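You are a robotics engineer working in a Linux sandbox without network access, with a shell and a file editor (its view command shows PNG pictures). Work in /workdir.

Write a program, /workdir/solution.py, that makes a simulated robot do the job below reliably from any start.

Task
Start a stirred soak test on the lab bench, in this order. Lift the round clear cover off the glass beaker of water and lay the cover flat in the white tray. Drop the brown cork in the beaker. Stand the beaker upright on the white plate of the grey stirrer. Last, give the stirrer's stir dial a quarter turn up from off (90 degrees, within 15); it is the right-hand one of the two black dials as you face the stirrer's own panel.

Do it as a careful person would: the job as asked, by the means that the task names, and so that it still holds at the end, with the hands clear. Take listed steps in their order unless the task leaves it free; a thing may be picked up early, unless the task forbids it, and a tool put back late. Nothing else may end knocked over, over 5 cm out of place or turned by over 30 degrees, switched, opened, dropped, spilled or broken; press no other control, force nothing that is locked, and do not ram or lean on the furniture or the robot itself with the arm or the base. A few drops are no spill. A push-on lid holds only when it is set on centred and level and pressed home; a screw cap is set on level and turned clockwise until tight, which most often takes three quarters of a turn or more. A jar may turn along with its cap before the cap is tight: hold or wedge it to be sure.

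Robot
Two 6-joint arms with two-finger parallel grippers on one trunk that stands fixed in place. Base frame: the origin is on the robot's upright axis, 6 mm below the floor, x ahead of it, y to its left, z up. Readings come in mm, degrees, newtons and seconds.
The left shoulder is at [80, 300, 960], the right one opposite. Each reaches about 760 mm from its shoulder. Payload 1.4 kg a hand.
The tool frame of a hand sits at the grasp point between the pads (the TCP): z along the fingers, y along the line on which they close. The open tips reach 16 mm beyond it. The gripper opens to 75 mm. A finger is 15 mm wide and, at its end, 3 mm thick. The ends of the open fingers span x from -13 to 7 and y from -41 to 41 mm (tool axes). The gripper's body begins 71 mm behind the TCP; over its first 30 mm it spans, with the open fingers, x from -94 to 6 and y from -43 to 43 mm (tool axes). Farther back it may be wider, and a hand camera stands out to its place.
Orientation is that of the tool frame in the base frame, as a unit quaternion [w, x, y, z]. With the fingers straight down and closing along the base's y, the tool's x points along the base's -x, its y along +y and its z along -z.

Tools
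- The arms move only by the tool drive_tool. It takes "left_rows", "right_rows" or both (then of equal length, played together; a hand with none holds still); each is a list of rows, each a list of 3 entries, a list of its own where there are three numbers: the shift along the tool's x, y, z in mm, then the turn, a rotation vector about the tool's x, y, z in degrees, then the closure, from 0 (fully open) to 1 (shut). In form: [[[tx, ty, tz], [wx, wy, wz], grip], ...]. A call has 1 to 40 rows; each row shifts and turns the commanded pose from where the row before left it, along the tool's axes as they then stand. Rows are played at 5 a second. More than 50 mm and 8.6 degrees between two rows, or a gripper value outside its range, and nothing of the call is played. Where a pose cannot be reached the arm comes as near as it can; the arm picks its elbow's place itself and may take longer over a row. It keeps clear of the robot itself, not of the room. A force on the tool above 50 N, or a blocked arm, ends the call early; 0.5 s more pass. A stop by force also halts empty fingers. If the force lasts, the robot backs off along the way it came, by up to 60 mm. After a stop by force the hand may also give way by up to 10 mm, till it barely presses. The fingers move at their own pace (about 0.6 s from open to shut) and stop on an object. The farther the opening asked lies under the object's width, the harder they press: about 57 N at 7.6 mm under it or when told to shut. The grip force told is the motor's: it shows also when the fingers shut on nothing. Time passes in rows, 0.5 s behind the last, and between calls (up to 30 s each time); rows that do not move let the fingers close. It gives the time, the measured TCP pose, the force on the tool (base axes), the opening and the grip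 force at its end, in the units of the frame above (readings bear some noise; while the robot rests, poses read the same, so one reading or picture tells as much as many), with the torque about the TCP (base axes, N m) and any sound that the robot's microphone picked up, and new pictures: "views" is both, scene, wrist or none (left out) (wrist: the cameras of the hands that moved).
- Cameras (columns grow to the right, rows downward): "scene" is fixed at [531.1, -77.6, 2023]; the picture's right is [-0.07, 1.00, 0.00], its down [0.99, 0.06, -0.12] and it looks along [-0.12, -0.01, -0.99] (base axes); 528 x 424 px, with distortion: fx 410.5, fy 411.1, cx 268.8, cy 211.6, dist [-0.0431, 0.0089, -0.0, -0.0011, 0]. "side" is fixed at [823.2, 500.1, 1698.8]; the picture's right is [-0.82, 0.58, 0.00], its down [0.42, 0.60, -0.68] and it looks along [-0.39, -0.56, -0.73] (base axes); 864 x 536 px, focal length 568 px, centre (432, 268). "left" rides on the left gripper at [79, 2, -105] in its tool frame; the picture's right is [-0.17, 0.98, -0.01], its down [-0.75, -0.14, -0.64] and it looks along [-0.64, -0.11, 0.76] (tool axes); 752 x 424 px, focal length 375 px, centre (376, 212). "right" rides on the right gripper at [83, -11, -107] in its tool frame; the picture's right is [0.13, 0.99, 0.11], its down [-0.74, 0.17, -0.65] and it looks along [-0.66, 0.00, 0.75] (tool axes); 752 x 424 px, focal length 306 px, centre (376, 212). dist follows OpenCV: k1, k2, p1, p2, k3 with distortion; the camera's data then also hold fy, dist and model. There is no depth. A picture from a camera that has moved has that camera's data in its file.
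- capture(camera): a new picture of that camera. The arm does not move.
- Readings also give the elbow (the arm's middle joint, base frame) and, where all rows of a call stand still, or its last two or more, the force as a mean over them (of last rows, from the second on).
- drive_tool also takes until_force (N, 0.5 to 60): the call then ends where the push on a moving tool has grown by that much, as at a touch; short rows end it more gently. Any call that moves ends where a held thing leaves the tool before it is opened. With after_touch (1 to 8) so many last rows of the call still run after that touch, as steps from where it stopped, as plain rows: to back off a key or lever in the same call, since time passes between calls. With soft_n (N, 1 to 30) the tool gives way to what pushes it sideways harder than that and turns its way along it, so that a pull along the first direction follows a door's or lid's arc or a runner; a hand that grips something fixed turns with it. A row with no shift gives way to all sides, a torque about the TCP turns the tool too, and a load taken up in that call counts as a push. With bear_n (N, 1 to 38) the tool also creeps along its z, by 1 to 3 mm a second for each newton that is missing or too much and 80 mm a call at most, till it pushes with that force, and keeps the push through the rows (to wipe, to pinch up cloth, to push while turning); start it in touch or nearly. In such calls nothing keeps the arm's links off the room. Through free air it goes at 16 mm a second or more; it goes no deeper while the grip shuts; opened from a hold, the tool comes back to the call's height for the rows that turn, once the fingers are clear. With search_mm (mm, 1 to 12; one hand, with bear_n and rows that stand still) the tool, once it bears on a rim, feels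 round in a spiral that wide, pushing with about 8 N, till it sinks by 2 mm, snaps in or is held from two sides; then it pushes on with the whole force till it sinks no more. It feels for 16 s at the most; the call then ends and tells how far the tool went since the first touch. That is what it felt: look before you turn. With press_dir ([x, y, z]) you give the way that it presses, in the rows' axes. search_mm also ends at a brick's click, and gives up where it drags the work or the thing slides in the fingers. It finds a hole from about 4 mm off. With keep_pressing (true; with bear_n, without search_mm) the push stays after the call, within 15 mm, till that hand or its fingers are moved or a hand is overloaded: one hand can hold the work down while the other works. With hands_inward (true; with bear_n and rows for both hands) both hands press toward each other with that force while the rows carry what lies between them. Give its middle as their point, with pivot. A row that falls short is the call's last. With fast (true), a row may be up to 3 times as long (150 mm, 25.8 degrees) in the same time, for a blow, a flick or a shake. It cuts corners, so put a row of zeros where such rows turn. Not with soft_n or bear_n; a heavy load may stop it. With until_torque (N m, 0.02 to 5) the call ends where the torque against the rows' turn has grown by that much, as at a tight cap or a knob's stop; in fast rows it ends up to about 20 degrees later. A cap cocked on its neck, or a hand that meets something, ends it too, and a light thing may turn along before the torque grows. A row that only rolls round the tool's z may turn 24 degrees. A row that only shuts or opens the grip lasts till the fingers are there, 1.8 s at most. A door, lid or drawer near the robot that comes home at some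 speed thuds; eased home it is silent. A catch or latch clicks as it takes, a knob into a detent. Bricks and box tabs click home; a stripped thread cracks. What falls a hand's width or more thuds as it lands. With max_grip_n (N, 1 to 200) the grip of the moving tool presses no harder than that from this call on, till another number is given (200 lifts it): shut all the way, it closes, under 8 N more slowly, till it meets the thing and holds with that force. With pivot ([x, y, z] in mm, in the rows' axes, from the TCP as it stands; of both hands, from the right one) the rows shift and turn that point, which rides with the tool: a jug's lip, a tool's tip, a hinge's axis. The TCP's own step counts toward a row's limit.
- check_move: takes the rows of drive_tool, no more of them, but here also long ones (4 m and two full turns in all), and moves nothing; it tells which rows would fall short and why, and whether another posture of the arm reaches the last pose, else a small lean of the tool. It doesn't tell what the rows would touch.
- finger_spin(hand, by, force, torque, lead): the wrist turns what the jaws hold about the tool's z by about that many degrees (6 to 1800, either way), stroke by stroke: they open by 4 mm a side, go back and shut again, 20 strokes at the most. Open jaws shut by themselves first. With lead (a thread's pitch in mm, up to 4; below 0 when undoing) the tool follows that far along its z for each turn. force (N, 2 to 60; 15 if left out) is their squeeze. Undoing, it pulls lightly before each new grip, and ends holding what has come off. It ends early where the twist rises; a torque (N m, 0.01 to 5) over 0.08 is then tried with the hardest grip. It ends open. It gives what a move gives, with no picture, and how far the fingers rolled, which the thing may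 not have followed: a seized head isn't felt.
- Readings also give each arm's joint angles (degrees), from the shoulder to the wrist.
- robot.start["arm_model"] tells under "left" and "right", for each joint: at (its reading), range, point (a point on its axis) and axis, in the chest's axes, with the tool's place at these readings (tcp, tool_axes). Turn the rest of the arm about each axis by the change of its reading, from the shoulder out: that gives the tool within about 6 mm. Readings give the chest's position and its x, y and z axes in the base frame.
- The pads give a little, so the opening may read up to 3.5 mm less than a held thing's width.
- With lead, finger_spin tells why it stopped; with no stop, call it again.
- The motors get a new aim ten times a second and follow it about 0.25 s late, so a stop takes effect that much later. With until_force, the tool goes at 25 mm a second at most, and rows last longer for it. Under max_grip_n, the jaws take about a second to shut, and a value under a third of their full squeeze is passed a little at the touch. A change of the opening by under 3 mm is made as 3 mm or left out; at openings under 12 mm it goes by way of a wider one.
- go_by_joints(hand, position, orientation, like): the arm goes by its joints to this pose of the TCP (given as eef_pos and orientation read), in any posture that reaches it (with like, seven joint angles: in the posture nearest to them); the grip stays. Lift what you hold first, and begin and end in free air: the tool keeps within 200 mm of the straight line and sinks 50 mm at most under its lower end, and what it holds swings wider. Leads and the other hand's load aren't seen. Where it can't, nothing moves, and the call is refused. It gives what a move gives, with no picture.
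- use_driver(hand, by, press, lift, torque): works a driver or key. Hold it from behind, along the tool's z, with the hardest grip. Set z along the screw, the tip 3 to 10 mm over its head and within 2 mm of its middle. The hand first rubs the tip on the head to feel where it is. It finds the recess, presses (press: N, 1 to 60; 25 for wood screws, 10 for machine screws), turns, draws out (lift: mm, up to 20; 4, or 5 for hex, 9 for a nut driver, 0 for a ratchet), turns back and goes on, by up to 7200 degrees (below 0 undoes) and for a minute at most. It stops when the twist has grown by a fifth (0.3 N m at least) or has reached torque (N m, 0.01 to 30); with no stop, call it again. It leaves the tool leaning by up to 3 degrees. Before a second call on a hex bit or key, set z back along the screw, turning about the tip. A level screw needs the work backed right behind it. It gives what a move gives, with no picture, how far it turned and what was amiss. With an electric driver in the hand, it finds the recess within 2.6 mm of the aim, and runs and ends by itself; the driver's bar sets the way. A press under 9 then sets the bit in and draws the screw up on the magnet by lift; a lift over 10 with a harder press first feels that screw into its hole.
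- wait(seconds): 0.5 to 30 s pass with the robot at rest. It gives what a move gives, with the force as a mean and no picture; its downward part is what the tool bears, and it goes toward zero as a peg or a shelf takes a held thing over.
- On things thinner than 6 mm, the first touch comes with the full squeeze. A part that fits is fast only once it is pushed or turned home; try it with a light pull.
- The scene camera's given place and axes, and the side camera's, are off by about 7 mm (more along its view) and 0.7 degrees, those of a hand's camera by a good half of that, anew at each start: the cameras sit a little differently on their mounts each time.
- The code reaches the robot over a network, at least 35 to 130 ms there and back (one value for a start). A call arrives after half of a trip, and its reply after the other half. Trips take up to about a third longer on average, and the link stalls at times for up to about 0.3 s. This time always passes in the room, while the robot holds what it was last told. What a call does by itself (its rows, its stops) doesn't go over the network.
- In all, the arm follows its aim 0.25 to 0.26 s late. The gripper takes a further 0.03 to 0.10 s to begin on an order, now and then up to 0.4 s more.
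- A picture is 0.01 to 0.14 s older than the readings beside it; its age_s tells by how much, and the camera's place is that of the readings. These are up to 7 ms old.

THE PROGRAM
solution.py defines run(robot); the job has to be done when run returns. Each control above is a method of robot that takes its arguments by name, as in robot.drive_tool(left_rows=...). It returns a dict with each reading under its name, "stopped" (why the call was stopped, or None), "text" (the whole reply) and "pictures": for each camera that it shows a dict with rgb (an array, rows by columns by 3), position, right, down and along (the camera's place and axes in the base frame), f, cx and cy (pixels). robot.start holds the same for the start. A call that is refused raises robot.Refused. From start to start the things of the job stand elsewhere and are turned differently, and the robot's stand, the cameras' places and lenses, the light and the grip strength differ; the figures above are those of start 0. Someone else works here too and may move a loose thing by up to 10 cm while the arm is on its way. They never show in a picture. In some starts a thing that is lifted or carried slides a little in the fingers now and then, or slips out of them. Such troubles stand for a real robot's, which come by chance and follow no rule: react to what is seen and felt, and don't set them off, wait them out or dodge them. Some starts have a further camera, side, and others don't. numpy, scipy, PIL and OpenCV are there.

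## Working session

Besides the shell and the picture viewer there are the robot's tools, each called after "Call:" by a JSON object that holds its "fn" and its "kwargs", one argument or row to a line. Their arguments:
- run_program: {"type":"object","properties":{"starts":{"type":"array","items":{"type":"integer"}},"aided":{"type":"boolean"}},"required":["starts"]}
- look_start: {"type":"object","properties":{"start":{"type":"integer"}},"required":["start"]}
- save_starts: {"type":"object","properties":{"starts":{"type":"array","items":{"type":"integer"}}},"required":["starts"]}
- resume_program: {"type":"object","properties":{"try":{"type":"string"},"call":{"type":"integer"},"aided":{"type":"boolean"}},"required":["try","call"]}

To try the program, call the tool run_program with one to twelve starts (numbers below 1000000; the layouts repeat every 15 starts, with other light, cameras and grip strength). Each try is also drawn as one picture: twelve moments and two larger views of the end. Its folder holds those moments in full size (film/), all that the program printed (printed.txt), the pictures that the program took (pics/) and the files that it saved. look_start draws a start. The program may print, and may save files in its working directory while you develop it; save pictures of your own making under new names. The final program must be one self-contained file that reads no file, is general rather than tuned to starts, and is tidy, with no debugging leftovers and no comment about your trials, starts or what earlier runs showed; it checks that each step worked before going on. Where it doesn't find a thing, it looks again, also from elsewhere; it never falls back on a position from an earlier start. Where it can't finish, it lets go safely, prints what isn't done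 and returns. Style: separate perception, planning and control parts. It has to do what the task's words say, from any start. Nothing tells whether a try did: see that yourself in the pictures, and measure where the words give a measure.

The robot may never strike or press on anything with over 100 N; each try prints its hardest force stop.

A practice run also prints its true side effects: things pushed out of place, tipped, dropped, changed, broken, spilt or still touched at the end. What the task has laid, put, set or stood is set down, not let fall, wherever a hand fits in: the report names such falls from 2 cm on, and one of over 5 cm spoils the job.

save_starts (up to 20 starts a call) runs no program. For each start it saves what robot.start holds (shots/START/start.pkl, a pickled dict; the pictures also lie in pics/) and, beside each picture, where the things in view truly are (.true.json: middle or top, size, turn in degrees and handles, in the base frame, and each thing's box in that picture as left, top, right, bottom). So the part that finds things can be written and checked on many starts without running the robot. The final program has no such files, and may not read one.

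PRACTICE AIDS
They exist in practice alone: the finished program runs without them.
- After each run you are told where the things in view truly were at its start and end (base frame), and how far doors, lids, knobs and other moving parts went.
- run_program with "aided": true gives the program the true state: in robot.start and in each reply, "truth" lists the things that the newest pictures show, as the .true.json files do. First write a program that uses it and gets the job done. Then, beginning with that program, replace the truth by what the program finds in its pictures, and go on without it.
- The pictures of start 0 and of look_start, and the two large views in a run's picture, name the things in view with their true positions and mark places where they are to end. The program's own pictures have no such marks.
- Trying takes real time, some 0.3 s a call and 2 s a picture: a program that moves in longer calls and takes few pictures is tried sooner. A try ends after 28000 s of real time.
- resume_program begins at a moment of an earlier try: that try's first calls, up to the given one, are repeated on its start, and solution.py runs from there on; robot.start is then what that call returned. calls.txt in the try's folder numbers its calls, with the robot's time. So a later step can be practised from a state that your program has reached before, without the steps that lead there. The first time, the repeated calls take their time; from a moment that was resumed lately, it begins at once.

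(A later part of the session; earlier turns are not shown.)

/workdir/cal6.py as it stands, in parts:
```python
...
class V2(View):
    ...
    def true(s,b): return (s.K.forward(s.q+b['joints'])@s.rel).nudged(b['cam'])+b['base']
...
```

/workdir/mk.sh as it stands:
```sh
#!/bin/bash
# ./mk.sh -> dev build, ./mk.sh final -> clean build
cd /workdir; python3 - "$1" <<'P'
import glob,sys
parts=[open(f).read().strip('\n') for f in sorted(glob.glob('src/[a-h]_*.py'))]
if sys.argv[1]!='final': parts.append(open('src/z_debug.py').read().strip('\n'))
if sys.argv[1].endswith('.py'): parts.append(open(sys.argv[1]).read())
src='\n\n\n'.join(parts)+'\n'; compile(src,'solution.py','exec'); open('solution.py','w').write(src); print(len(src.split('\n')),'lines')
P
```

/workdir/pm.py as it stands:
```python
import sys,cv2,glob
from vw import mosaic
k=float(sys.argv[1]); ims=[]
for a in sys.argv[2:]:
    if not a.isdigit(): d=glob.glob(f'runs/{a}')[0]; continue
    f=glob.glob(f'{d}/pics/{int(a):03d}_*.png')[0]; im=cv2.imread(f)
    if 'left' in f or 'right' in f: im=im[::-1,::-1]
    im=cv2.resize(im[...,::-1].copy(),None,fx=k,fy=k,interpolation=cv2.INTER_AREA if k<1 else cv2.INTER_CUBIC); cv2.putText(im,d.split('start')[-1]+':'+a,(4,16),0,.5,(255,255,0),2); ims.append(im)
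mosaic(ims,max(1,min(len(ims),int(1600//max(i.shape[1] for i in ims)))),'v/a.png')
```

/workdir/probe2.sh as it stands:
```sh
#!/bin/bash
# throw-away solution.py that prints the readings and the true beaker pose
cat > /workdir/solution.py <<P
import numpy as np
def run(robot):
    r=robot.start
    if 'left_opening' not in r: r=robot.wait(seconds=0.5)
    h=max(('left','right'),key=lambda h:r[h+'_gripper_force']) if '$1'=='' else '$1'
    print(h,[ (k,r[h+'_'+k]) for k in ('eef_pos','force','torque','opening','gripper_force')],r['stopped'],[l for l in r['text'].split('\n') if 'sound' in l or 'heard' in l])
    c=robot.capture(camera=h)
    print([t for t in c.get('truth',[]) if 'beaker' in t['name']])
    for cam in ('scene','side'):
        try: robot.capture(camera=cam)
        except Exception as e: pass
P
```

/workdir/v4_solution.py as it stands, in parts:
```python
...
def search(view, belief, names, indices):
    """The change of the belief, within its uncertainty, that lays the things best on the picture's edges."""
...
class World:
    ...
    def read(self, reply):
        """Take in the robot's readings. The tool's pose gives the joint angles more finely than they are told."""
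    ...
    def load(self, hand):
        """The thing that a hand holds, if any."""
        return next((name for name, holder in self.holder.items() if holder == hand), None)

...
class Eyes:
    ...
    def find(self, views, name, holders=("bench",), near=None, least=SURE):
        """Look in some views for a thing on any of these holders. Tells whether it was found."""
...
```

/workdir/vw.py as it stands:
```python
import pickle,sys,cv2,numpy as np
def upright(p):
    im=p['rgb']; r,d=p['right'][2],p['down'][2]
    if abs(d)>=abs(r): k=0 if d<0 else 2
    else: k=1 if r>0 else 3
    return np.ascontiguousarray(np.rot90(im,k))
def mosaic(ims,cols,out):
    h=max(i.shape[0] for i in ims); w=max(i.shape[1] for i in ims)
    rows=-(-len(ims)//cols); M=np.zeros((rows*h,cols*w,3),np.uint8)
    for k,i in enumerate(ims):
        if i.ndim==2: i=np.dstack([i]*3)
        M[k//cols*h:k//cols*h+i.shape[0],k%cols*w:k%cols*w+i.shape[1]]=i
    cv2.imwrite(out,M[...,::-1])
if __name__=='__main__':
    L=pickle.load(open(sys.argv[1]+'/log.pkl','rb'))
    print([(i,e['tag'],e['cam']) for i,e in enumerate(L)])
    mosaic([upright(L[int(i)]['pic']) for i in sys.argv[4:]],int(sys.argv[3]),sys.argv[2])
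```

View /workdir/runs/041_start174/film.png

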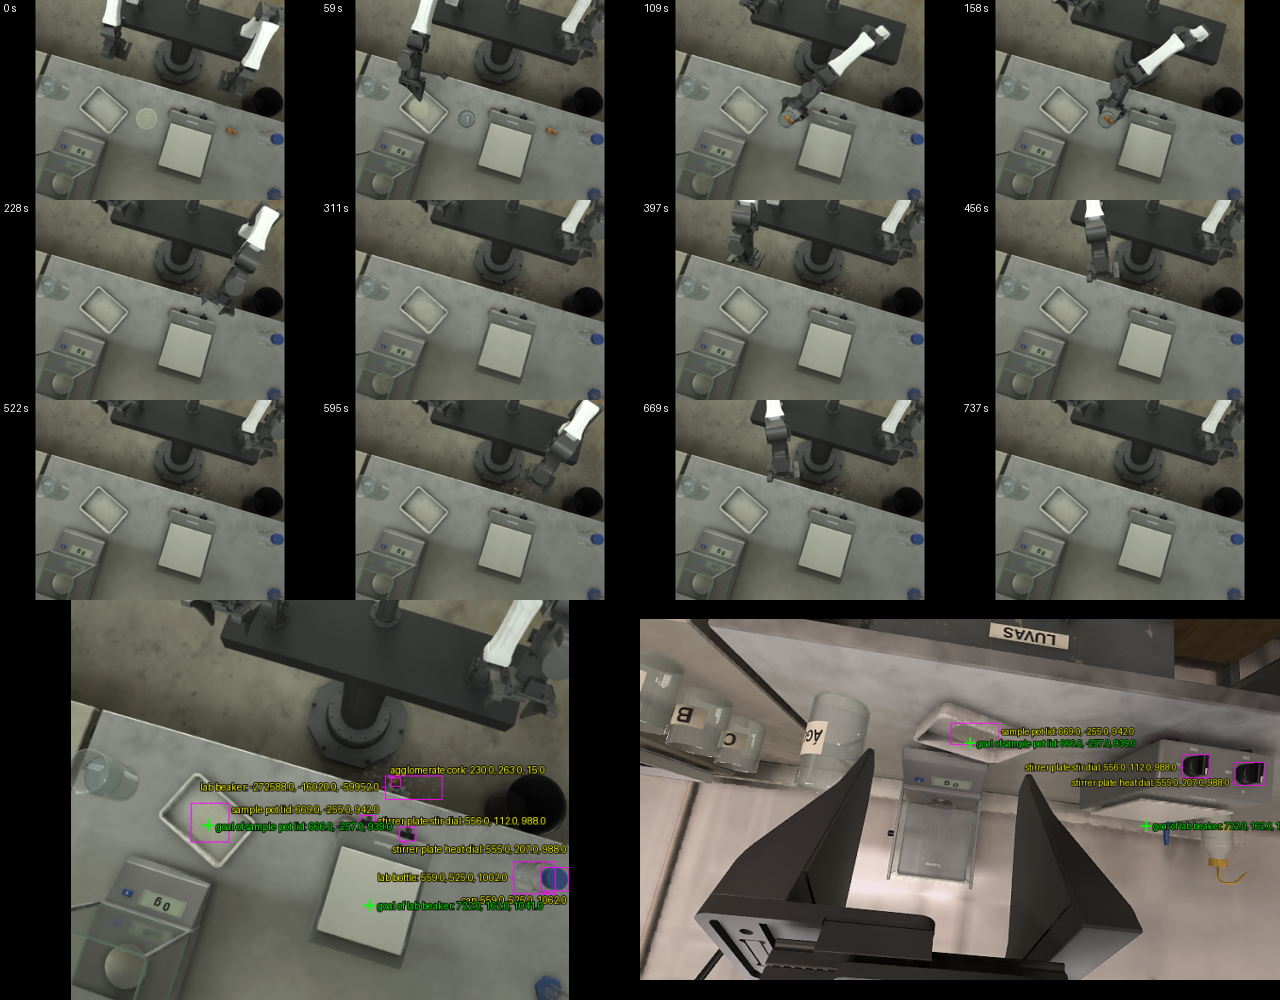

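```bash
cd /workdir && python3 pm.py 0.7 041_start174 89 98 106 108 111 118 119 120 127
```

```text
(no output)
```

View /workdir/v/a.png

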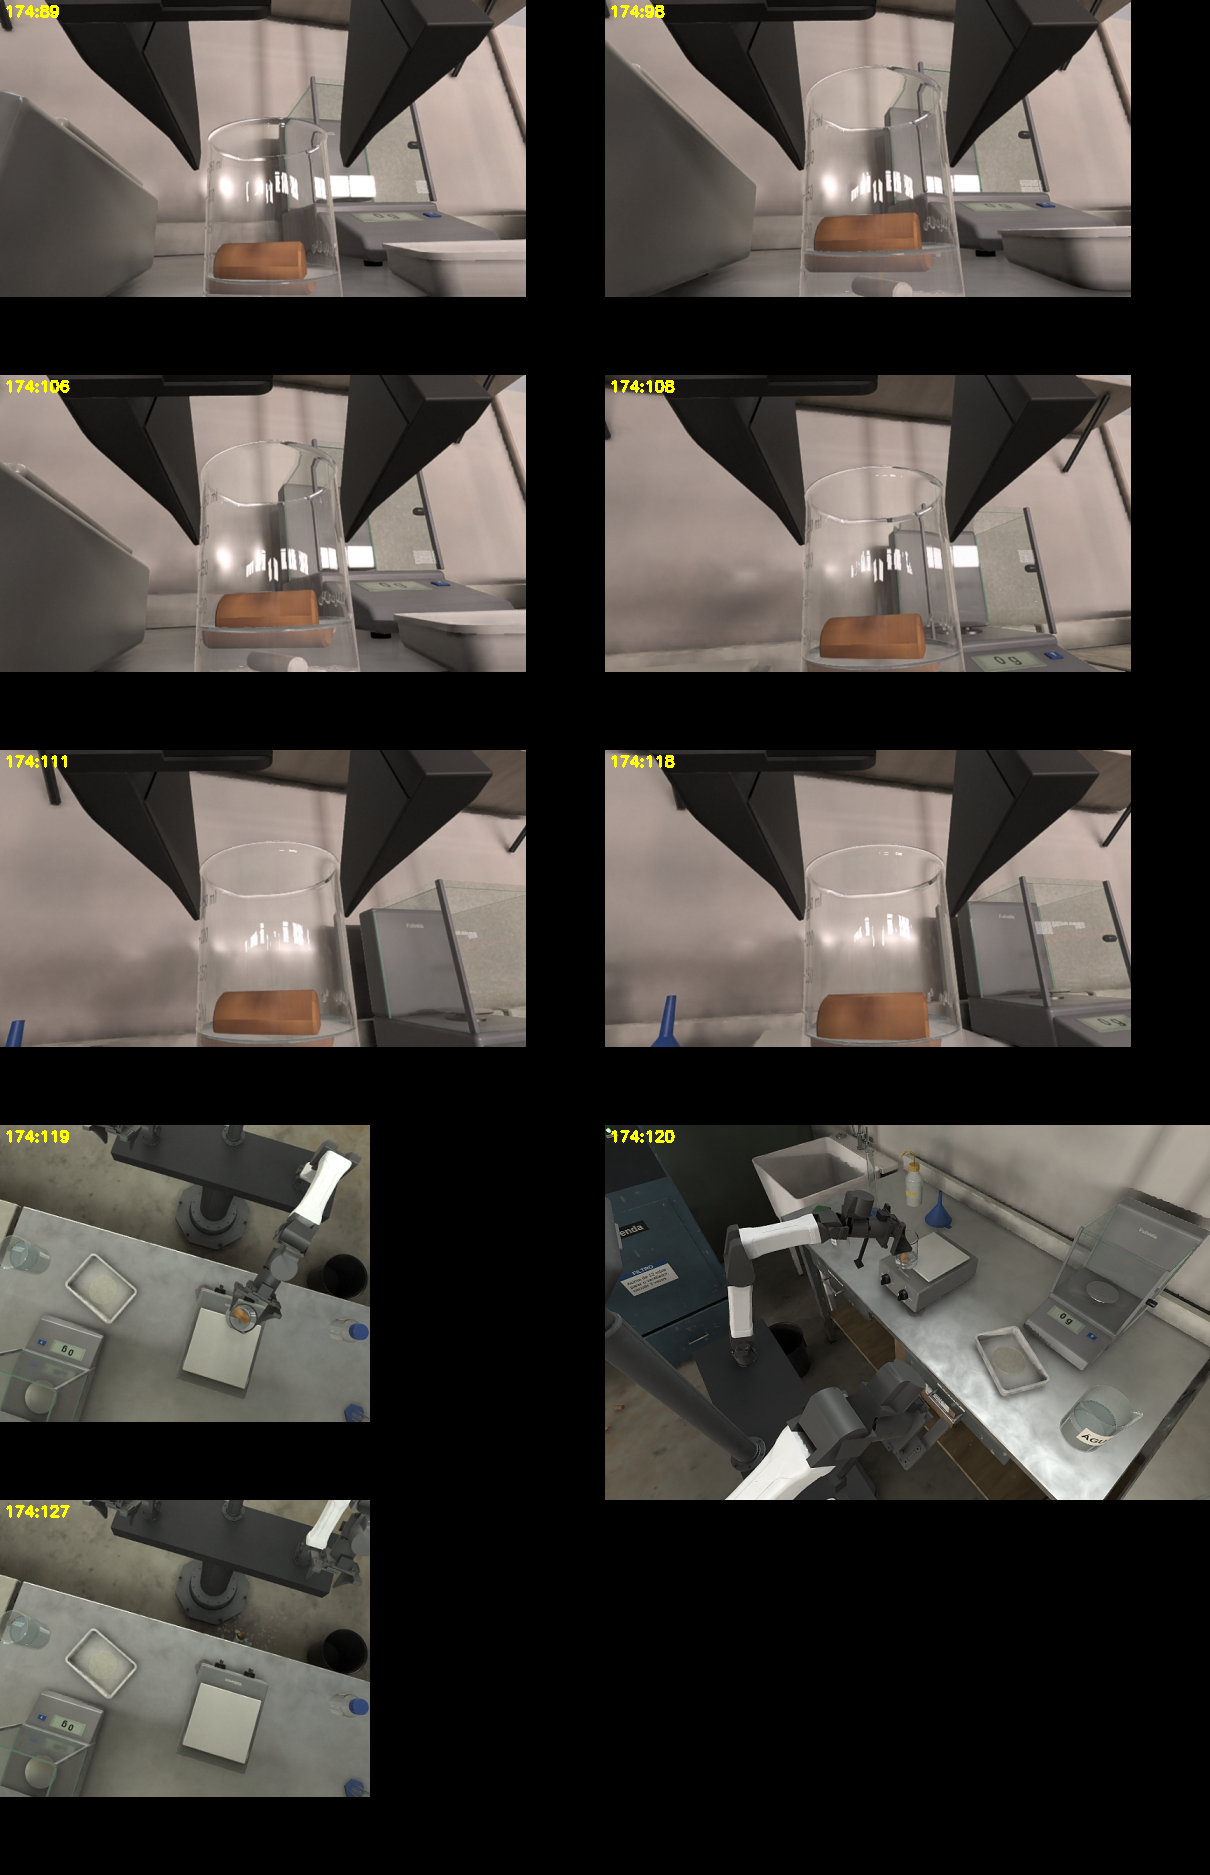

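```bash
cd /workdir; python3 - <<'E'
import json,glob,re
for s in range(15):
    T=json.load(open(glob.glob(f'/workdir/shots/{s}/pics/*scene.true.json')[0])); T=T if isinstance(T,list) else T.get('things',T)
    print(s,[t['size'] for t in T if t['name']=='lab beaker'][0],end=' ')
print()
for f in sorted(glob.glob('/workdir/runs/0[1-3]*/out.txt')):
    s=int(f.split('start')[1].split('/')[0])
    if s%15 not in (3,9): continue
    t=open(f).read()
    if 'STEP move_beaker' not in t: continue
    t=t[t.index('STEP move_beaker'):]; t=t[:t.find('STEP turn_dial')]; print(f.split('/')[3],s%15)
    for l in t.split('\n'):
        if re.search('GRIP|PLAN set|unload',l): print('   ',re.sub(r' +',' ',l)[:75])
        elif 'seen beaker' in l and ('plate' in l or 'left [' in l or 'right [' in l): print('     ',re.sub(r' +',' ',l[re.search('plate|left|right',l).start():])[:130])
E
./probe2.sh left
```

```text
0 [79.0, 75.0, 100.0] 1 [71.0, 68.0, 91.0] 2 [70.0, 66.0, 89.0] 3 [80.0, 76.0, 102.0] 4 [69.0, 66.0, 88.0] 5 [72.0, 68.0, 91.0] 6 [77.0, 74.0, 99.0] 7 [78.0, 74.0, 100.0] 8 [70.0, 67.0, 89.0] 9 [79.0, 75.0, 101.0] 10 [72.0, 69.0, 92.0] 11 [72.0, 68.0, 91.0] 12 [71.0, 67.0, 90.0] 13 [73.0, 69.0, 93.0] 14 [72.0, 68.0, 91.0] 
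010_start24 9
     l GRIP 75.0 -> 75.0 0.1 shift [ 0. -0.2 0. ] F [-0.4, -0.1, -0.3]
     l GRIP 75.0 -> 75.0 0.0 shift [0. 0.1 0.2] F [-4.0, 3.9, -2.3]
     l GRIP 75.0 -> 75.0 0.1 shift [-0. 0. -0.1] F [-5.2, 3.3, 0.1]
     l GRIP 0.0 -> 73.2 57.5 shift [ 0.4 -0.4 -0.2] F [-4.2, 2.6, -1.0]
      left [609.8 -10.2 942.2] tilt 1.7 moved [-0.1 -1. 2. ] in tool [81.6 -0.3 33.1] dia 73.8
      left [611.4 -12.3 956.7] tilt 1.2 moved [-0.1 0.2 0. ] in tool [81.6 -0.1 33. ] dia 73.8
     PLAN set the beaker down left c19 y-0 p15 r-0 0.0s
      left [ 691.8 169. 1051.6] tilt 1.6 moved [-0.3 0. -0.1] in tool [81.8 -0.1 32.8] dia 73.8
     unload [ 0.4 -2.6 3.5] -> [ 0.6 -2.7 1.8] [4.4, -0.6, 1.7]
     l GRIP 75.0 -> 75.0 0.1 shift [0.2 0.6 0. ] F [0.1, 0.7, 0.3]
      plate [ 695.5 163.8 1038.1] tilt 0.0 moved [ 0.3 0.2 -0. ] in tool [ 81.2 2.1 104.1] dia 73.9
011_start33 3
     r GRIP 75.0 -> 74.9 0.2 shift [0. 0. 0.] F [-1.2, 0.6, 0.5]
     r GRIP 0.0 -> 73.8 53.4 shift [-0.1 -0.2 0.1] F [-2.6, 2.0, -0.2]
      right [ 495. -508.9 961.4] tilt 0.6 moved [ 0.4 -0.2 0.4] in tool [75.9 0.8 44.9] dia 75.1
      right [ 497. -512.1 982.4] tilt 0.5 moved [ 0.2 0.3 -0.1] in tool [75.9 1.1 44.9] dia 75.1
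     PLAN set the beaker down right c0 y0 p19 r-0 0.0s
      right [ 645.1 -389.9 1079.4] tilt 1.0 moved [5.4 0.2 2.3] in tool [71.9 2.2 49.1] dia 75.1
     unload [ 0.2 -0.7 6.5] -> [ 3.6 -1.9 3.4] [-2.6, 0.0, -1.0]
     r GRIP 75.0 -> 74.9 0.0 shift [-0.4 -0.1 -0.1] F [-2.7, 0.1, -2.4]
      plate [ 643.8 -388.2 1061.6] tilt 0.0 moved [-0.4 0.2 -0. ] in tool [ 76.6 1.3 116.6] dia 75.1
012_start39 9
     l GRIP 75.0 -> 74.9 0.1 shift [ 0. -0.2 0. ] F [-0.4, 0.8, -3.0]
     l GRIP 0.0 -> 73.8 56.4 shift [0. 0.1 0.1] F [-6.2, 3.3, 0.1]
      left [649.7 -41.4 948.6] tilt 1.2 moved [ 3.5 -3. 2.6] in tool [81.9 -1.4 38.2] dia 73.8
      left [647.6 -41.3 961.2] tilt 1.1 moved [-0.6 1. 0.5] in tool [81.6 -0.6 37.3] dia 73.8
     PLAN set the beaker down left c19 y0 p16 r1 0.0s
      left [ 693.1 167. 1072. ] tilt 1.3 moved [ 2.7 -2.8 1.3] in tool [79.4 -2.7 40.1] dia 73.8
     unload [ 0.7 -2.6 4.6] -> [4.2 0. 2.7] [-2.9, -0.2, -0.7]
     l GRIP 75.0 -> 74.9 0.0 shift [0.1 0.2 0. ] F [-1.9, 0.7, -0.1]
      plate [ 695.7 167.6 1040.5] tilt 0.0 moved [-1.6 0.1 0. ] in tool [ 82. -5.1 103.9] dia 73.8
013_start48 3
     r GRIP 75.0 -> 74.8 0.0 shift [0.1 0. 0. ] F [-0.1, -0.2, -0.1]
     r GRIP 75.0 -> 74.8 0.0 shift [0. 0. 0.] F [4.3, -0.9, 2.5]
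     r GRIP 75.0 -> 74.8 0.0 shift [ 0. 0. -0.] F [1.6, -0.2, 1.6]
     r GRIP 0.0 -> 74.0 51.8 shift [-0.7 -0.5 -0. ] F [-1.5, 1.0, -0.2]
      right [ 493.9 -504.7 964.5] tilt 0.6 moved [ 4.1 -1. 3.2] in tool [72.1 1.6 47.9] dia 74.8
      right [ 498.5 -505.2 983.1] tilt 0.2 moved [-0. -0.2 0. ] in tool [72. 1.4 48. ] dia 74.8
     PLAN set the beaker down right c0 y0 p22 r-0 0.0s
      right [ 636.4 -377.2 1084.1] tilt 0.5 moved [ 1. -0.3 0.2] in tool [71.5 1.3 48.8] dia 74.8
     unload [ 1.3 -3.4 5.8] -> [ 2.4 -0.2 3.9] [-1.3, 0.5, -0.3]
     r GRIP 75.0 -> 75.0 0.1 shift [ 0. 0.1 -0. ] F [-0.8, 0.2, -0.5]
      plate [ 637.7 -380.7 1061.6] tilt 0.0 moved [-1.5 -0.7 0. ] in tool [ 75.7 -1.5 117.6] dia 74.8
017_start123 3
     r GRIP 75.0 -> 74.9 0.1 shift [0. 0. 0.] F [0.4, -0.1, 0.0]
     r GRIP 0.0 -> 73.3 56.1 shift [ 0.3 0.5 -0. ] F [-3.6, 0.8, 0.7]
      right [ 491.3 -509.6 974.4] tilt 0.2 moved [1.1 0.8 0.7] in tool [50.9 1.5 43.2] dia 75.2
     PLAN set the beaker down right c0 y0 p28 r-0 0.0s
      right [ 636. -390.1 1081.5] tilt 0.7 moved [ 0. -0.1 -0. ] in tool [50.9 1.3 43.3] dia 75.2
     unload [ 0.4 -1.7 4.2] -> [-0.2 -3.1 0.8] [-4.1, 1.3, -3.6]
     r GRIP 75.0 -> 75.0 0.2 shift [0. 0. 0.1] F [-1.1, 0.2, -1.4]
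      plate [ 635.8 -390.1 1062.7] tilt 0.0 moved [-0.4 -0.5 0.4] in tool [ 54.4 0.1 115. ] dia 75.3
017_start129 9
     l GRIP 75.0 -> 74.9 0.0 shift [-0. -0.1 0. ] F [-0.1, 2.0, -3.2]
     l GRIP 0.0 -> 73.8 56.8 shift [0.1 0.1 0. ] F [-2.3, 0.8, 0.7]
      left [648.8 -38.7 951.5] tilt 1.2 moved [ 1.4 -1.2 2.7] in tool [65.2 -1.1 35.9] dia 74.2
     PLAN set the beaker down left c34 y-0 p18 r1 0.0s
      left [ 710.3 168.7 1063.2] tilt 0.5 moved [0.3 0.8 0.2] in tool [64.9 -0.2 35.9] dia 74.2
     unload [ 1.3 -0.7 2.9] -> [ 1.5 -0.8 2.1] [-7.9, 1.6, -4.4]
     l GRIP 75.0 -> 75.0 0.1 shift [-0.5 -1.2 0.3] F [0.3, -0.4, -0.1]
      plate [ 709.7 165.8 1038.5] tilt 0.0 moved [0.1 1.5 0.1] in tool [ 72.2 1.7 102.9] dia 74.2
```

Call:
{"fn": "resume_program", "kwargs": {
  "try": "041_start174",
  "call": 95,
  "aided": true
}}

```text
start 174: the program ran to its end; ended at 190 s after 3 calls; force stops 0; side effects: beaker is still touched; picture: runs/042_start174/film.png
truly, at the start (base frame, mm): sample pot lid middle [644.0, -41.0, 1039.0], turned -163.0 degrees; white weighing tray top [666.0, -257.0, 939.0], turned 67.0 degrees; agglomerate cork middle [576.0, 361.0, 948.0], turned -179.0 degrees; lab beaker middle [646.0, -40.0, 986.0], turned -163.0 degrees; plate top [722.0, 162.0, 1041.0], turned -89.0 degrees; stirrer plate stir dial middle [556.0, 112.0, 988.0], turned to 0.0 degrees (shut 0.0, open 180.0); stirrer plate heat dial middle [555.0, 207.0, 988.0], turned to 270.0 degrees (shut 270.0, open 0.0); lab bottle middle [559.0, 525.0, 1002.0], turned -102.0 degrees; weighing tray middle [666.0, -257.0, 951.0], turned 67.0 degrees; wet bench right drawer middle [664.0, -205.0, 815.0], slid to -0.0 (shut 0.0, open 352.0); cap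 middle [559.0, 525.0, 1062.0], turned -102.0 degrees; wet bench left drawer middle [650.0, 464.0, 815.0], slid to 0.0 (shut 0.0, open 352.0); water jug middle [659.0, -518.0, 1017.0], turned -46.0 degrees; stirrer plate middle [705.0, 162.0, 988.0], turned -89.0 degrees
truly, at the end (base frame, mm): sample pot lid middle [669.0, -255.0, 942.0], turned 176.0 degrees; white weighing tray top [666.0, -257.0, 939.0], turned 67.0 degrees; agglomerate cork middle [686.0, 171.0, 1070.0], turned -25.0 degrees; lab beaker middle [696.0, 166.0, 1092.0], turned -164.0 degrees; plate top [722.0, 162.0, 1041.0], turned -89.0 degrees; stirrer plate stir dial middle [556.0, 112.0, 988.0], turned to 0.0 degrees (shut 0.0, open 180.0); stirrer plate middle [705.0, 162.0, 988.0], turned -89.0 degrees; stirrer plate heat dial middle [555.0, 207.0, 988.0], turned to 270.0 degrees (shut 270.0, open 0.0); cap middle [559.0, 525.0, 1062.0], turned -102.0 degrees; lab bottle middle [559.0, 525.0, 1002.0], turned -102.0 degrees; funnel middle [988.0, 409.0, 1003.0], turned -91.0 degrees; wet bench left drawer middle [650.0, 464.0, 815.0], slid to 0.0 (shut 0.0, open 352.0)
truly, parts that move: stirrer plate stir dial turns from 0 (shut) to 180 (open) degrees: 0 at the start, 0 to 0 on the way, 0 at the end; stirrer plate heat dial turns from 270 (shut) to 0 (open) degrees: 270 at the start, 270 to 270 on the way, 270 at the end; wet bench right drawer slides from 0 (shut) to 352 (open) mm: -0 at the start, -0 to -0 on the way, -0 at the end; wet bench left drawer slides from 0 (shut) to 352 (open) mm: 0 at the start, 0 to 0 on the way, 0 at the end; lab balance tare button slides from 0 (shut) to 2 (open) mm: -0 at the start, -0 to -0 on the way, -0 at the end; lab balance side door slides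 from 0 (shut) to 115 (open) mm: 0 at the start, 0 to 0 on the way, 0 at the end
left [('eef_pos', [683.4, 169.5, 1123.4]), ('force', [0.1, 0.3, 0.2]), ('torque', [-0.02, -0.08, 0.0]), ('opening', 75.0), ('gripper_force', 0.1)] None []
[{'name': 'lab beaker', 'centre': [696.0, 166.0, 1092.0], 'size': [79.0, 75.0, 101.0], 'yaw': -164.0, 'tilt': 0, 'foot_top_z': [1041.0, 1143.0]}]
```

```bash
cd /workdir && ./mk.sh final && cmp solution.py v4_solution.py && echo same; wc -l src/*.py; cat src/g_job.py
```

```text
1853 lines
same
   207 src/a_geom.py
   250 src/b_fit.py
   341 src/c_world.py
   291 src/d_find.py
   333 src/e_plan.py
   144 src/f_control.py
   276 src/g_job.py
    69 src/kin.py
    21 src/x1.py
    38 src/x2.py
    13 src/x3.py
    44 src/xarm.py
    82 src/z_debug.py
  2109 total
# ======================================================================================================
# The job's steps
# ======================================================================================================

DIAL_GOAL, DIAL_TOLERANCE = 90.0, 8.0
ATTEMPTS = 6
LEAST_HOLD = 1.5  # fingers shut closer than this are empty
SAFE_GRIP = 28.0  # a beaker that slides till it is held closer to its rim than this is gripped anew
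HOLDERS = {"tray": ("bench",), "beaker": ("bench", "plate"), "cover": ("beaker", "tray", "bench", "plate"),
           "cork": ("bench", "tray", "plate")}
LOOKOUTS = [[-80, -200, 0], [-100, 200, 0], [-200, 0, 0], [-80, -420, 0]]  # in the stirrer's frame


class Job:
    """Each step looks where its things are, acts, and looks again; it raises a Setback if it didn't work."""

    def __init__(self, robot):
        self.world = World(robot.start)
        self.eyes = Eyes(robot, self.world)
        self.arms = {hand: Arm(robot, self.world, hand) for hand in HANDS}
        self.lined_up, self.troubles, self.beaker_fell = set(), (Setback, robot.Refused), False

    def take_arm(self, hand):
        """An arm to work with, its errors measured and the other one out of the way."""
        arm = self.arms[hand]
        for other in self.arms.values():
            if other is not arm:
                other.park()
        if hand not in self.lined_up:
            arm.travel(plan_vantage(self.world, self.world.pose("stirrer")([-80, 0, 80]), [hand]).stops[0])
            if not self.eyes.follow(self.eyes.view(hand), "stirrer"):
                raise Setback(f"the {hand} camera doesn't see the stirrer")
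            self.lined_up.add(hand)
        return arm

    def overview(self, point=None):
        """Views from the fixed cameras and the hands, one of which first goes to look at a point if one is given."""
        hands = [hand for hand in HANDS if not self.world.load(hand)]
        if point is not None:
            plan = plan_vantage(self.world, point, hands)
            arm, hands = self.take_arm(plan.hand), [plan.hand]
            arm.travel(plan.stops[0])
            arm.grip(FULL_OPENING)
        return [self.eyes.view(source) for source in self.eyes.fixed + hands]

    def locate(self, name, holders, views):
        """Find a thing in some views, best near its last place; failing that, look closely there and along the bench."""
        world, eyes = self.world, self.eyes
        last = [world.pose(name).p] if name in world.holder else []
        if any(eyes.find(views, name, holders, place, LIKELY) for place in last) or eyes.find(views, name, holders):
            return
        for place in last + list(world.pose("stirrer")(LOOKOUTS)):
            with suppress(Setback):
                views = self.overview(place)
                if eyes.find(views, name, holders) or eyes.find(views, name, holders, place, LIKELY):
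                    return
        raise Setback(f"the {name} is nowhere to be seen")

    def look(self, arm, name=None):
        """Update the hand's load and a thing from the hand's camera."""
        view, load = self.eyes.view(arm.hand), self.world.load(arm.hand)
        if load and (arm.opening < LEAST_HOLD or not self.eyes.follow(view, load)):
            raise Setback(f"the {load} doesn't show between the fingers")
        if name not in (None, "stirrer") and not self.eyes.follow(view, name):
            raise Setback(f"the {name} isn't where it was")

    def approach(self, name, planner, opening=None):
        """Take a hand through a plan's stops, planning anew if the thing or the hand's load has moved.

        Returns the arm, and the plan's poses as they lie after the last look.
        """
        world = self.world
        for _ in range(8):
            plan = planner(world)
            fresh = plan.hand not in self.lined_up
            arm = self.take_arm(plan.hand)
            if fresh:
                continue
            if opening:
                arm.grip(opening)
            target, hold, poses = world.pose(name), world.hold(arm.hand), plan.stops + plan.poses
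            for index, move in enumerate([arm.travel, arm.slide][:len(plan.stops)]):
                move(poses[index])
                self.look(arm, name)
                shift, slip = world.pose(name) @ target.inverse(), hold @ world.hold(arm.hand).inverse()
                poses = [shift @ pose @ slip for pose in plan.stops + plan.poses]
                change = plan.poses[0].inverse() @ poses[len(plan.stops)]
                if norm(change.p) > 12 or norm(spin_of(change.R)) > 6:
                    break
            else:
                return arm, poses[len(plan.stops):]
        raise Setback(f"the {name} doesn't stay put")

    def survey(self):
        world, eyes = self.world, self.eyes
        for arm in self.arms.values():
            arm.rise()
        views = [eyes.view(camera) for camera in eyes.fixed]
        for name in ("stirrer", "edge"):
            if not any(eyes.find([view], name) for view in views):
                raise Setback(f"the {name} is nowhere to be seen")
        views = self.overview()
        world.holder["cover"] = "beaker"
        world.belief.set("cover", np.zeros(6), [1, 1, 0, 0, 0, 0])
        for name in ("beaker", "tray", "cork"):
            self.locate(name, ["bench"], views)
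        world.belief.loosen("tray", [5, 5, 1, 10, 10, 0])
        world.clutter = clutter_map(world, views[0])

    def uncover(self):
        world = self.world
        if world.holder["cover"] == "tray":
            return
        if world.holder["cover"] not in HANDS:
            arm, (pinch, lifted) = self.approach("beaker", plan_pinch, PINCH_OPENING)
            arm.creep(pinch, [3.0, 2.0, 1.0])
            arm.take("cover", LEAST_HOLD)
            arm.slide(lifted)
            self.look(arm, "beaker")
        arm, (touch, lowered, away) = self.approach("tray", plan_lay)
        arm.slide(touch + 10 * UP)
        arm.settle(touch, 3.0)
        arm.grip(LAY_OPENING)
        world.put("cover", "tray", world.middle("tray"), 8.0)
        arm.slide(lowered, stride=5)
        arm.slide(away, stride=5)
        self.look(arm, "cover")

    def drop_cork(self):
        world = self.world
        if world.holder["cork"] not in HANDS:
            arm, (grasp, *away) = self.approach("cork", plan_cork_grasp, CORK_OPENING)
            arm.creep(grasp, [2.0, 3.0, 2.0])
            arm.take("cork", CORK_RADIUS)
            arm.slide(*away)
            self.look(arm)
        arm, (release, above, away) = self.approach("beaker", plan_drop)
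        arm.slide(above)
        arm.settle(release, 3.0)
        arm.grip(CORK_OPENING)
        del world.holder["cork"]
        arm.slide(above, away)

    def add_cork(self):
        if "cork" in self.world.holder:
            self.drop_cork()
        views = self.overview(self.world.pose("beaker").p)
        if not self.eyes.follow(views[-1], "beaker"):
            raise Setback("the beaker isn't where it was")
        if not cork_is_afloat(views):
            self.locate("cork", HOLDERS["cork"], views)
            raise Setback("the cork isn't in the beaker")

    def lift_beaker(self, place):
        """Take the beaker and raise it to a place's height, checking the hold just off the bench and again up there."""
        world = self.world
        arm, (grasp, *_) = self.approach("beaker", lambda now: plan_beaker_grasp(now, now.pose("stirrer")(place)), FULL_OPENING)
        arm.settle(grasp.advanced(-22), [4.0, 0.7, 4.0])
        arm.creep(grasp, [3.0, 1.0, 1.5])
        self.look(arm, "beaker")
        arm.take("beaker", 2 * BEAKER_RADIUS * world.scale("beaker") - 8)
        gripped = world.seat("beaker").local(arm.tool.p)[2]
        arm.slide(arm.origin + 18 * UP, stride=4)
        arm.settle(arm.origin + 18 * UP, 5.0)
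        self.look(arm)
        if world.seat("beaker").local(arm.tool.p)[2] > max(gripped + 6, -SAFE_GRIP):
            self.stand_beaker(arm, "bench", arm.origin)
            raise Setback("the beaker slid down in the fingers")
        arm.travel(*plan_lift(world, world.pose("stirrer")(place)).poses)
        self.look(arm)

    def carry_beaker(self, holder, place):
        """Stand the beaker on a holder, at a place that is given in the stirrer's frame."""
        if self.world.holder["beaker"] not in HANDS:
            self.lift_beaker(place)
        arm, (stand, _) = self.approach("stirrer", lambda now: plan_set_down(now, now.pose("stirrer")(place)))
        arm.slide(stand + 6 * UP, stride=5)
        self.stand_beaker(arm, holder, stand)

    def stand_beaker(self, arm, holder, pose):
        arm.unload(pose)
        arm.grip(FULL_OPENING)
        self.world.put("beaker", holder, self.world.pose("beaker").p, 3.0)
        arm.slide(arm.tool.advanced(-70), stride=5)
        self.look(arm, "beaker")

    def move_beaker(self):
        world = self.world
        if world.holder["beaker"] == "bench" and not can_carry(world, world.middle("plate")):
            self.carry_beaker("bench", world.pose("stirrer").local(plan_relay(world)))
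        if world.holder["beaker"] != "plate":
            self.carry_beaker("plate", world.pose("stirrer").local(world.middle("plate")))

    def turn_dial(self):
        world = self.world
        for _ in range(4):
            arm, (grasp, *swing, away) = self.approach("stirrer", lambda now: plan_dial(now, DIAL_GOAL), DIAL_OPENING)
            planned = world.belief["dial"][0]
            if not self.eyes.read_dial(self.eyes.view(arm.hand)):
                raise Setback("the stir dial isn't where it was")
            if abs(world.belief["dial"][0] - planned) > DIAL_TOLERANCE:
                continue
            arm.creep(grasp, [1.5, 1.5, 1.0])
            arm.grip(0)
            arm.slide(*swing)
            arm.grip(DIAL_OPENING)
            world.belief.set("dial", [DIAL_GOAL], 20.0)
            arm.slide(away)
            if self.eyes.read_dial(self.eyes.view(arm.hand)) and abs(world.belief["dial"][0] - DIAL_GOAL) < DIAL_TOLERANCE:
                return
        raise Setback("the stir dial doesn't stand at a quarter turn")

    def finish(self):
        for arm in self.arms.values():
            arm.park()

    def regroup(self):
        """After a setback: free the hands, unless they hold something, and find the things again."""
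        world = self.world
        for hand, arm in self.arms.items():
            load = world.load(hand)
            if arm.closure == 1:
                arm.grip(0 if load else arm.opening + 15)
            if load and arm.opening < LEAST_HOLD:
                world.put(load, "bench", world.pose(load).p, 0.0)
                self.beaker_fell |= load == "beaker"
                if load == "cork":
                    del world.holder[load]
            arm.back_off()
            if not world.load(hand):
                arm.park()
                arm.grip(FULL_OPENING)
        views = self.overview()
        self.eyes.follow(views[0], "stirrer")
        for name, holders in HOLDERS.items():
            if world.holder.get(name) in holders:
                self.locate(name, holders, views)

    def persist(self, step):
        """Try a step until it works. Tells whether it did."""
        for attempt in range(ATTEMPTS):
            try:
                if attempt and step != self.survey:
                    self.regroup()
                step()
                return True
            except self.troubles as trouble:
                print(f"Setback: {trouble}")
        return False

    def give_up(self):
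        """Put what is held back where it was taken, and clear the hands."""
        for hand, arm in self.arms.items():
            with suppress(*self.troubles):
                if self.world.load(hand):
                    arm.travel(arm.origin + 40 * UP)
                    arm.unload(arm.origin)
                    del self.world.holder[self.world.load(hand)]
                arm.grip(arm.opening + 15)
                arm.back_off()
                arm.park()


def run(robot):
    job = Job(robot)
    steps = {"find the things": job.survey, "lay the cover in the tray": job.uncover, "drop the cork in the beaker": job.add_cork,
             "stand the beaker on the stirrer": job.move_beaker, "turn the stir dial": job.turn_dial, "clear the hands": job.finish}
    for index, step in enumerate(steps.values()):
        if not job.persist(step):
            job.give_up()
            print("Not done:", ", ".join(list(steps)[index:]))
            break
    else:
        print("All steps are done.")
    if job.beaker_fell:
        print("The beaker fell from the fingers on the way, so water may have been spilt.")
```

```bash
cd /workdir && cat src/f_control.py
```

```text
# ======================================================================================================
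# Control: moving soft, sticky arms to true poses
# ======================================================================================================

class Arm:
    """Drives one arm. Friction makes each joint trail its aim, so the aim is set that far ahead."""

    SLACK = np.array([0.5, 1.2, 0.7, 0.75, 0.75, 0.7])  # how far an aim moves at least before its joint turns back
    BRISK, GENTLE = (45, 8), (10, 3)  # the tool's longest stride and swing in one row

    def __init__(self, robot, world, hand):
        self.robot, self.world, self.hand, self.kinematics = robot, world, hand, world.kinematics[hand]
        self.aim, self.sense, self.closure = world.angles[hand], np.zeros(6), 0.0
        self.rising, self.falling = self.SLACK / 2, -self.SLACK / 2
        self.unladen, self.taken_at = None, None

    @property
    def tool(self):
        return self.world.tool(self.hand)

    @property
    def opening(self):
        return self.world.opening[self.hand]

    @property
    def parked(self):
        return norm(self.world.angles[self.hand] - HOME) < 5

    @property
    def origin(self):
        """The tool's pose that has its load where it was taken, though it may have slid since."""
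        return self.taken_at @ Pose(self.world.taken[self.world.load(self.hand)].p - self.world.hold(self.hand).p)

    def drive(self, aims):
        """Send the motors through aims, gently if the hand holds the open beaker, and let them come to rest."""
        pace = self.GENTLE if self.world.load(self.hand) == "beaker" else self.BRISK
        poses = [self.kinematics.forward(aim) for aim in [self.aim, *sweep(self.kinematics, [self.aim, *aims], *pace), aims[-1]]]
        steps = [a.inverse() @ b for a, b in zip(poses, poses[1:])]
        rows = [[step.p.tolist(), spin_of(step.R).tolist(), self.closure] for step in steps]
        for first in range(0, len(rows), 40):
            reply = self.robot.drive_tool(**{f"{self.hand}_rows": rows[first:first + 40]})
            self.world.read(reply)
            if reply["stopped"] or "out of reach" in reply["text"]:
                self.aim = self.world.angles[self.hand]
                raise Setback(f"the {self.hand} arm stopped short ({reply['stopped'] or 'out of reach'})")
        self.aim = aims[-1]

    def follow(self, postures):
        """Go through postures, and learn how far the joints trail there."""
        start = self.world.angles[self.hand]
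        aims, last, sense = [self.aim], start, np.zeros(6)
        for angles in postures:
            moving = np.abs(angles - last) > 0.02
            last, sense = np.where(moving, angles, last), np.where(moving, np.sign(angles - last), sense)
            aims.append(np.where(moving, angles + np.where(sense > 0, self.rising, self.falling), aims[-1]))
        self.drive(aims[1:])
        end = self.world.angles[self.hand]
        trail, kept = np.clip(self.aim - end, -6, 6), np.exp(-norm(end - start) / 10)
        slack = kept * (self.rising - self.falling) + (1 - kept) * self.SLACK
        far = np.abs(end - start) > np.where(sense == self.sense, 1, 3)
        self.sense = np.where(sense == 0, self.sense, sense)
        self.rising = np.where(sense > 0, trail, np.where(far, trail + slack, self.rising))
        self.falling = np.where(sense < 0, trail, np.where(far, trail - slack, self.falling))

    def travel(self, pose):
        goal = self.world.motor_angles(self.hand, pose)
        if goal is None:
            raise Setback(f"the {self.hand} arm can't reach its goal")
        self.follow(route(self.world, self.hand, goal))

    def slide(self, *poses, stride=10.0):
        self.follow(line(self.world, self.hand, poses, stride))

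    def settle(self, pose, tolerance):
        """Come to a nearby pose within a tolerance along each tool axis. The light wrist joints take up small misses."""
        wrist = np.eye(6)[3:5]
        for _ in range(10):
            miss, angles = self.tool.local(pose.p) / tolerance, self.world.angles[self.hand]
            if np.abs(miss).max() < 1:
                return
            rates = np.transpose([self.tool.local(self.world.tool(self.hand, angles + joint).p) / tolerance for joint in wrist])
            trim = np.linalg.lstsq(rates, miss, rcond=None)[0]
            if norm(trim) < 1.0 and np.abs(miss - rates @ trim).max() < 0.8:
                self.follow([angles + trim @ wrist])
            else:
                self.slide(pose, stride=5.0)
        if np.abs(self.tool.local(pose.p) / tolerance).max() > 3:
            raise Setback(f"the {self.hand} hand didn't get to its place")

    def creep(self, pose, tolerance):
        """Advance along the fingers to a pose in ever shorter moves."""
        for remaining in (12, 4):
            if self.tool.local(pose.p)[2] > remaining + 3:
                self.slide(pose.advanced(-remaining), stride=5.0)
        self.settle(pose, tolerance)

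    def grip(self, opening):
        self.closure = float(np.clip(1 - opening / FULL_OPENING, 0, 1))
        self.drive([self.aim] * 3)

    def take(self, name, least_opening):
        """Shut the fingers on a thing."""
        before, self.unladen = self.opening, (self.rising, self.falling)
        self.grip(0)
        if self.opening < least_opening:
            self.grip(before)
            raise Setback(f"the fingers missed the {name}")
        self.world.take(name, self.hand)
        self.taken_at = self.tool

    def unload(self, pose):
        """Sink to a pose at which the load is borne from below, and stop holding up its weight."""
        self.rising, self.falling = self.unladen
        trail = (self.rising + self.falling) / 2
        self.drive(sweep(self.kinematics, [self.aim, line(self.world, self.hand, [pose + -6 * UP], 50)[-1] + trail], 3, 1))
        self.drive([self.world.angles[self.hand] + trail])

    def rise(self):
        """From the starting posture, straight up and in toward the shoulder, then home."""
        if self.parked:
            return
        tool, base = self.tool, self.kinematics.base
        self.slide(Pose(base * FLAT + 230 * unit(FLAT * (tool.p - base)) + max(tool.p[2], base[2] + 80) * UP, tool.R), stride=25)
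        angles = self.world.angles[self.hand]
        self.follow(sweep(self.kinematics, [angles, np.r_[angles[0], HOME[1:]], HOME]))
        self.zero()

    def zero(self):
        """Rows only ever shift the aim, and a stop leaves it uncertain, so give it outright."""
        pose, like = self.kinematics.forward(self.aim), np.zeros(7)
        like[self.kinematics.used] = self.aim
        orientation = np.roll(Rotation.from_matrix(pose.R).as_quat(), 1)
        self.world.read(self.robot.go_by_joints(hand=self.hand, position=pose.p.tolist(), orientation=orientation.tolist(),
                                                like=like.tolist()))

    def back_off(self):
        if self.tool.p[2] < self.world.level() + TRAVEL_HEIGHT - 30 and not self.parked:
            with suppress(Setback):
                self.slide(*plan_retreat(self.world, self.hand).poses)

    def park(self):
        if not self.parked:
            self.follow(route(self.world, self.hand, HOME))
            self.zero()
```

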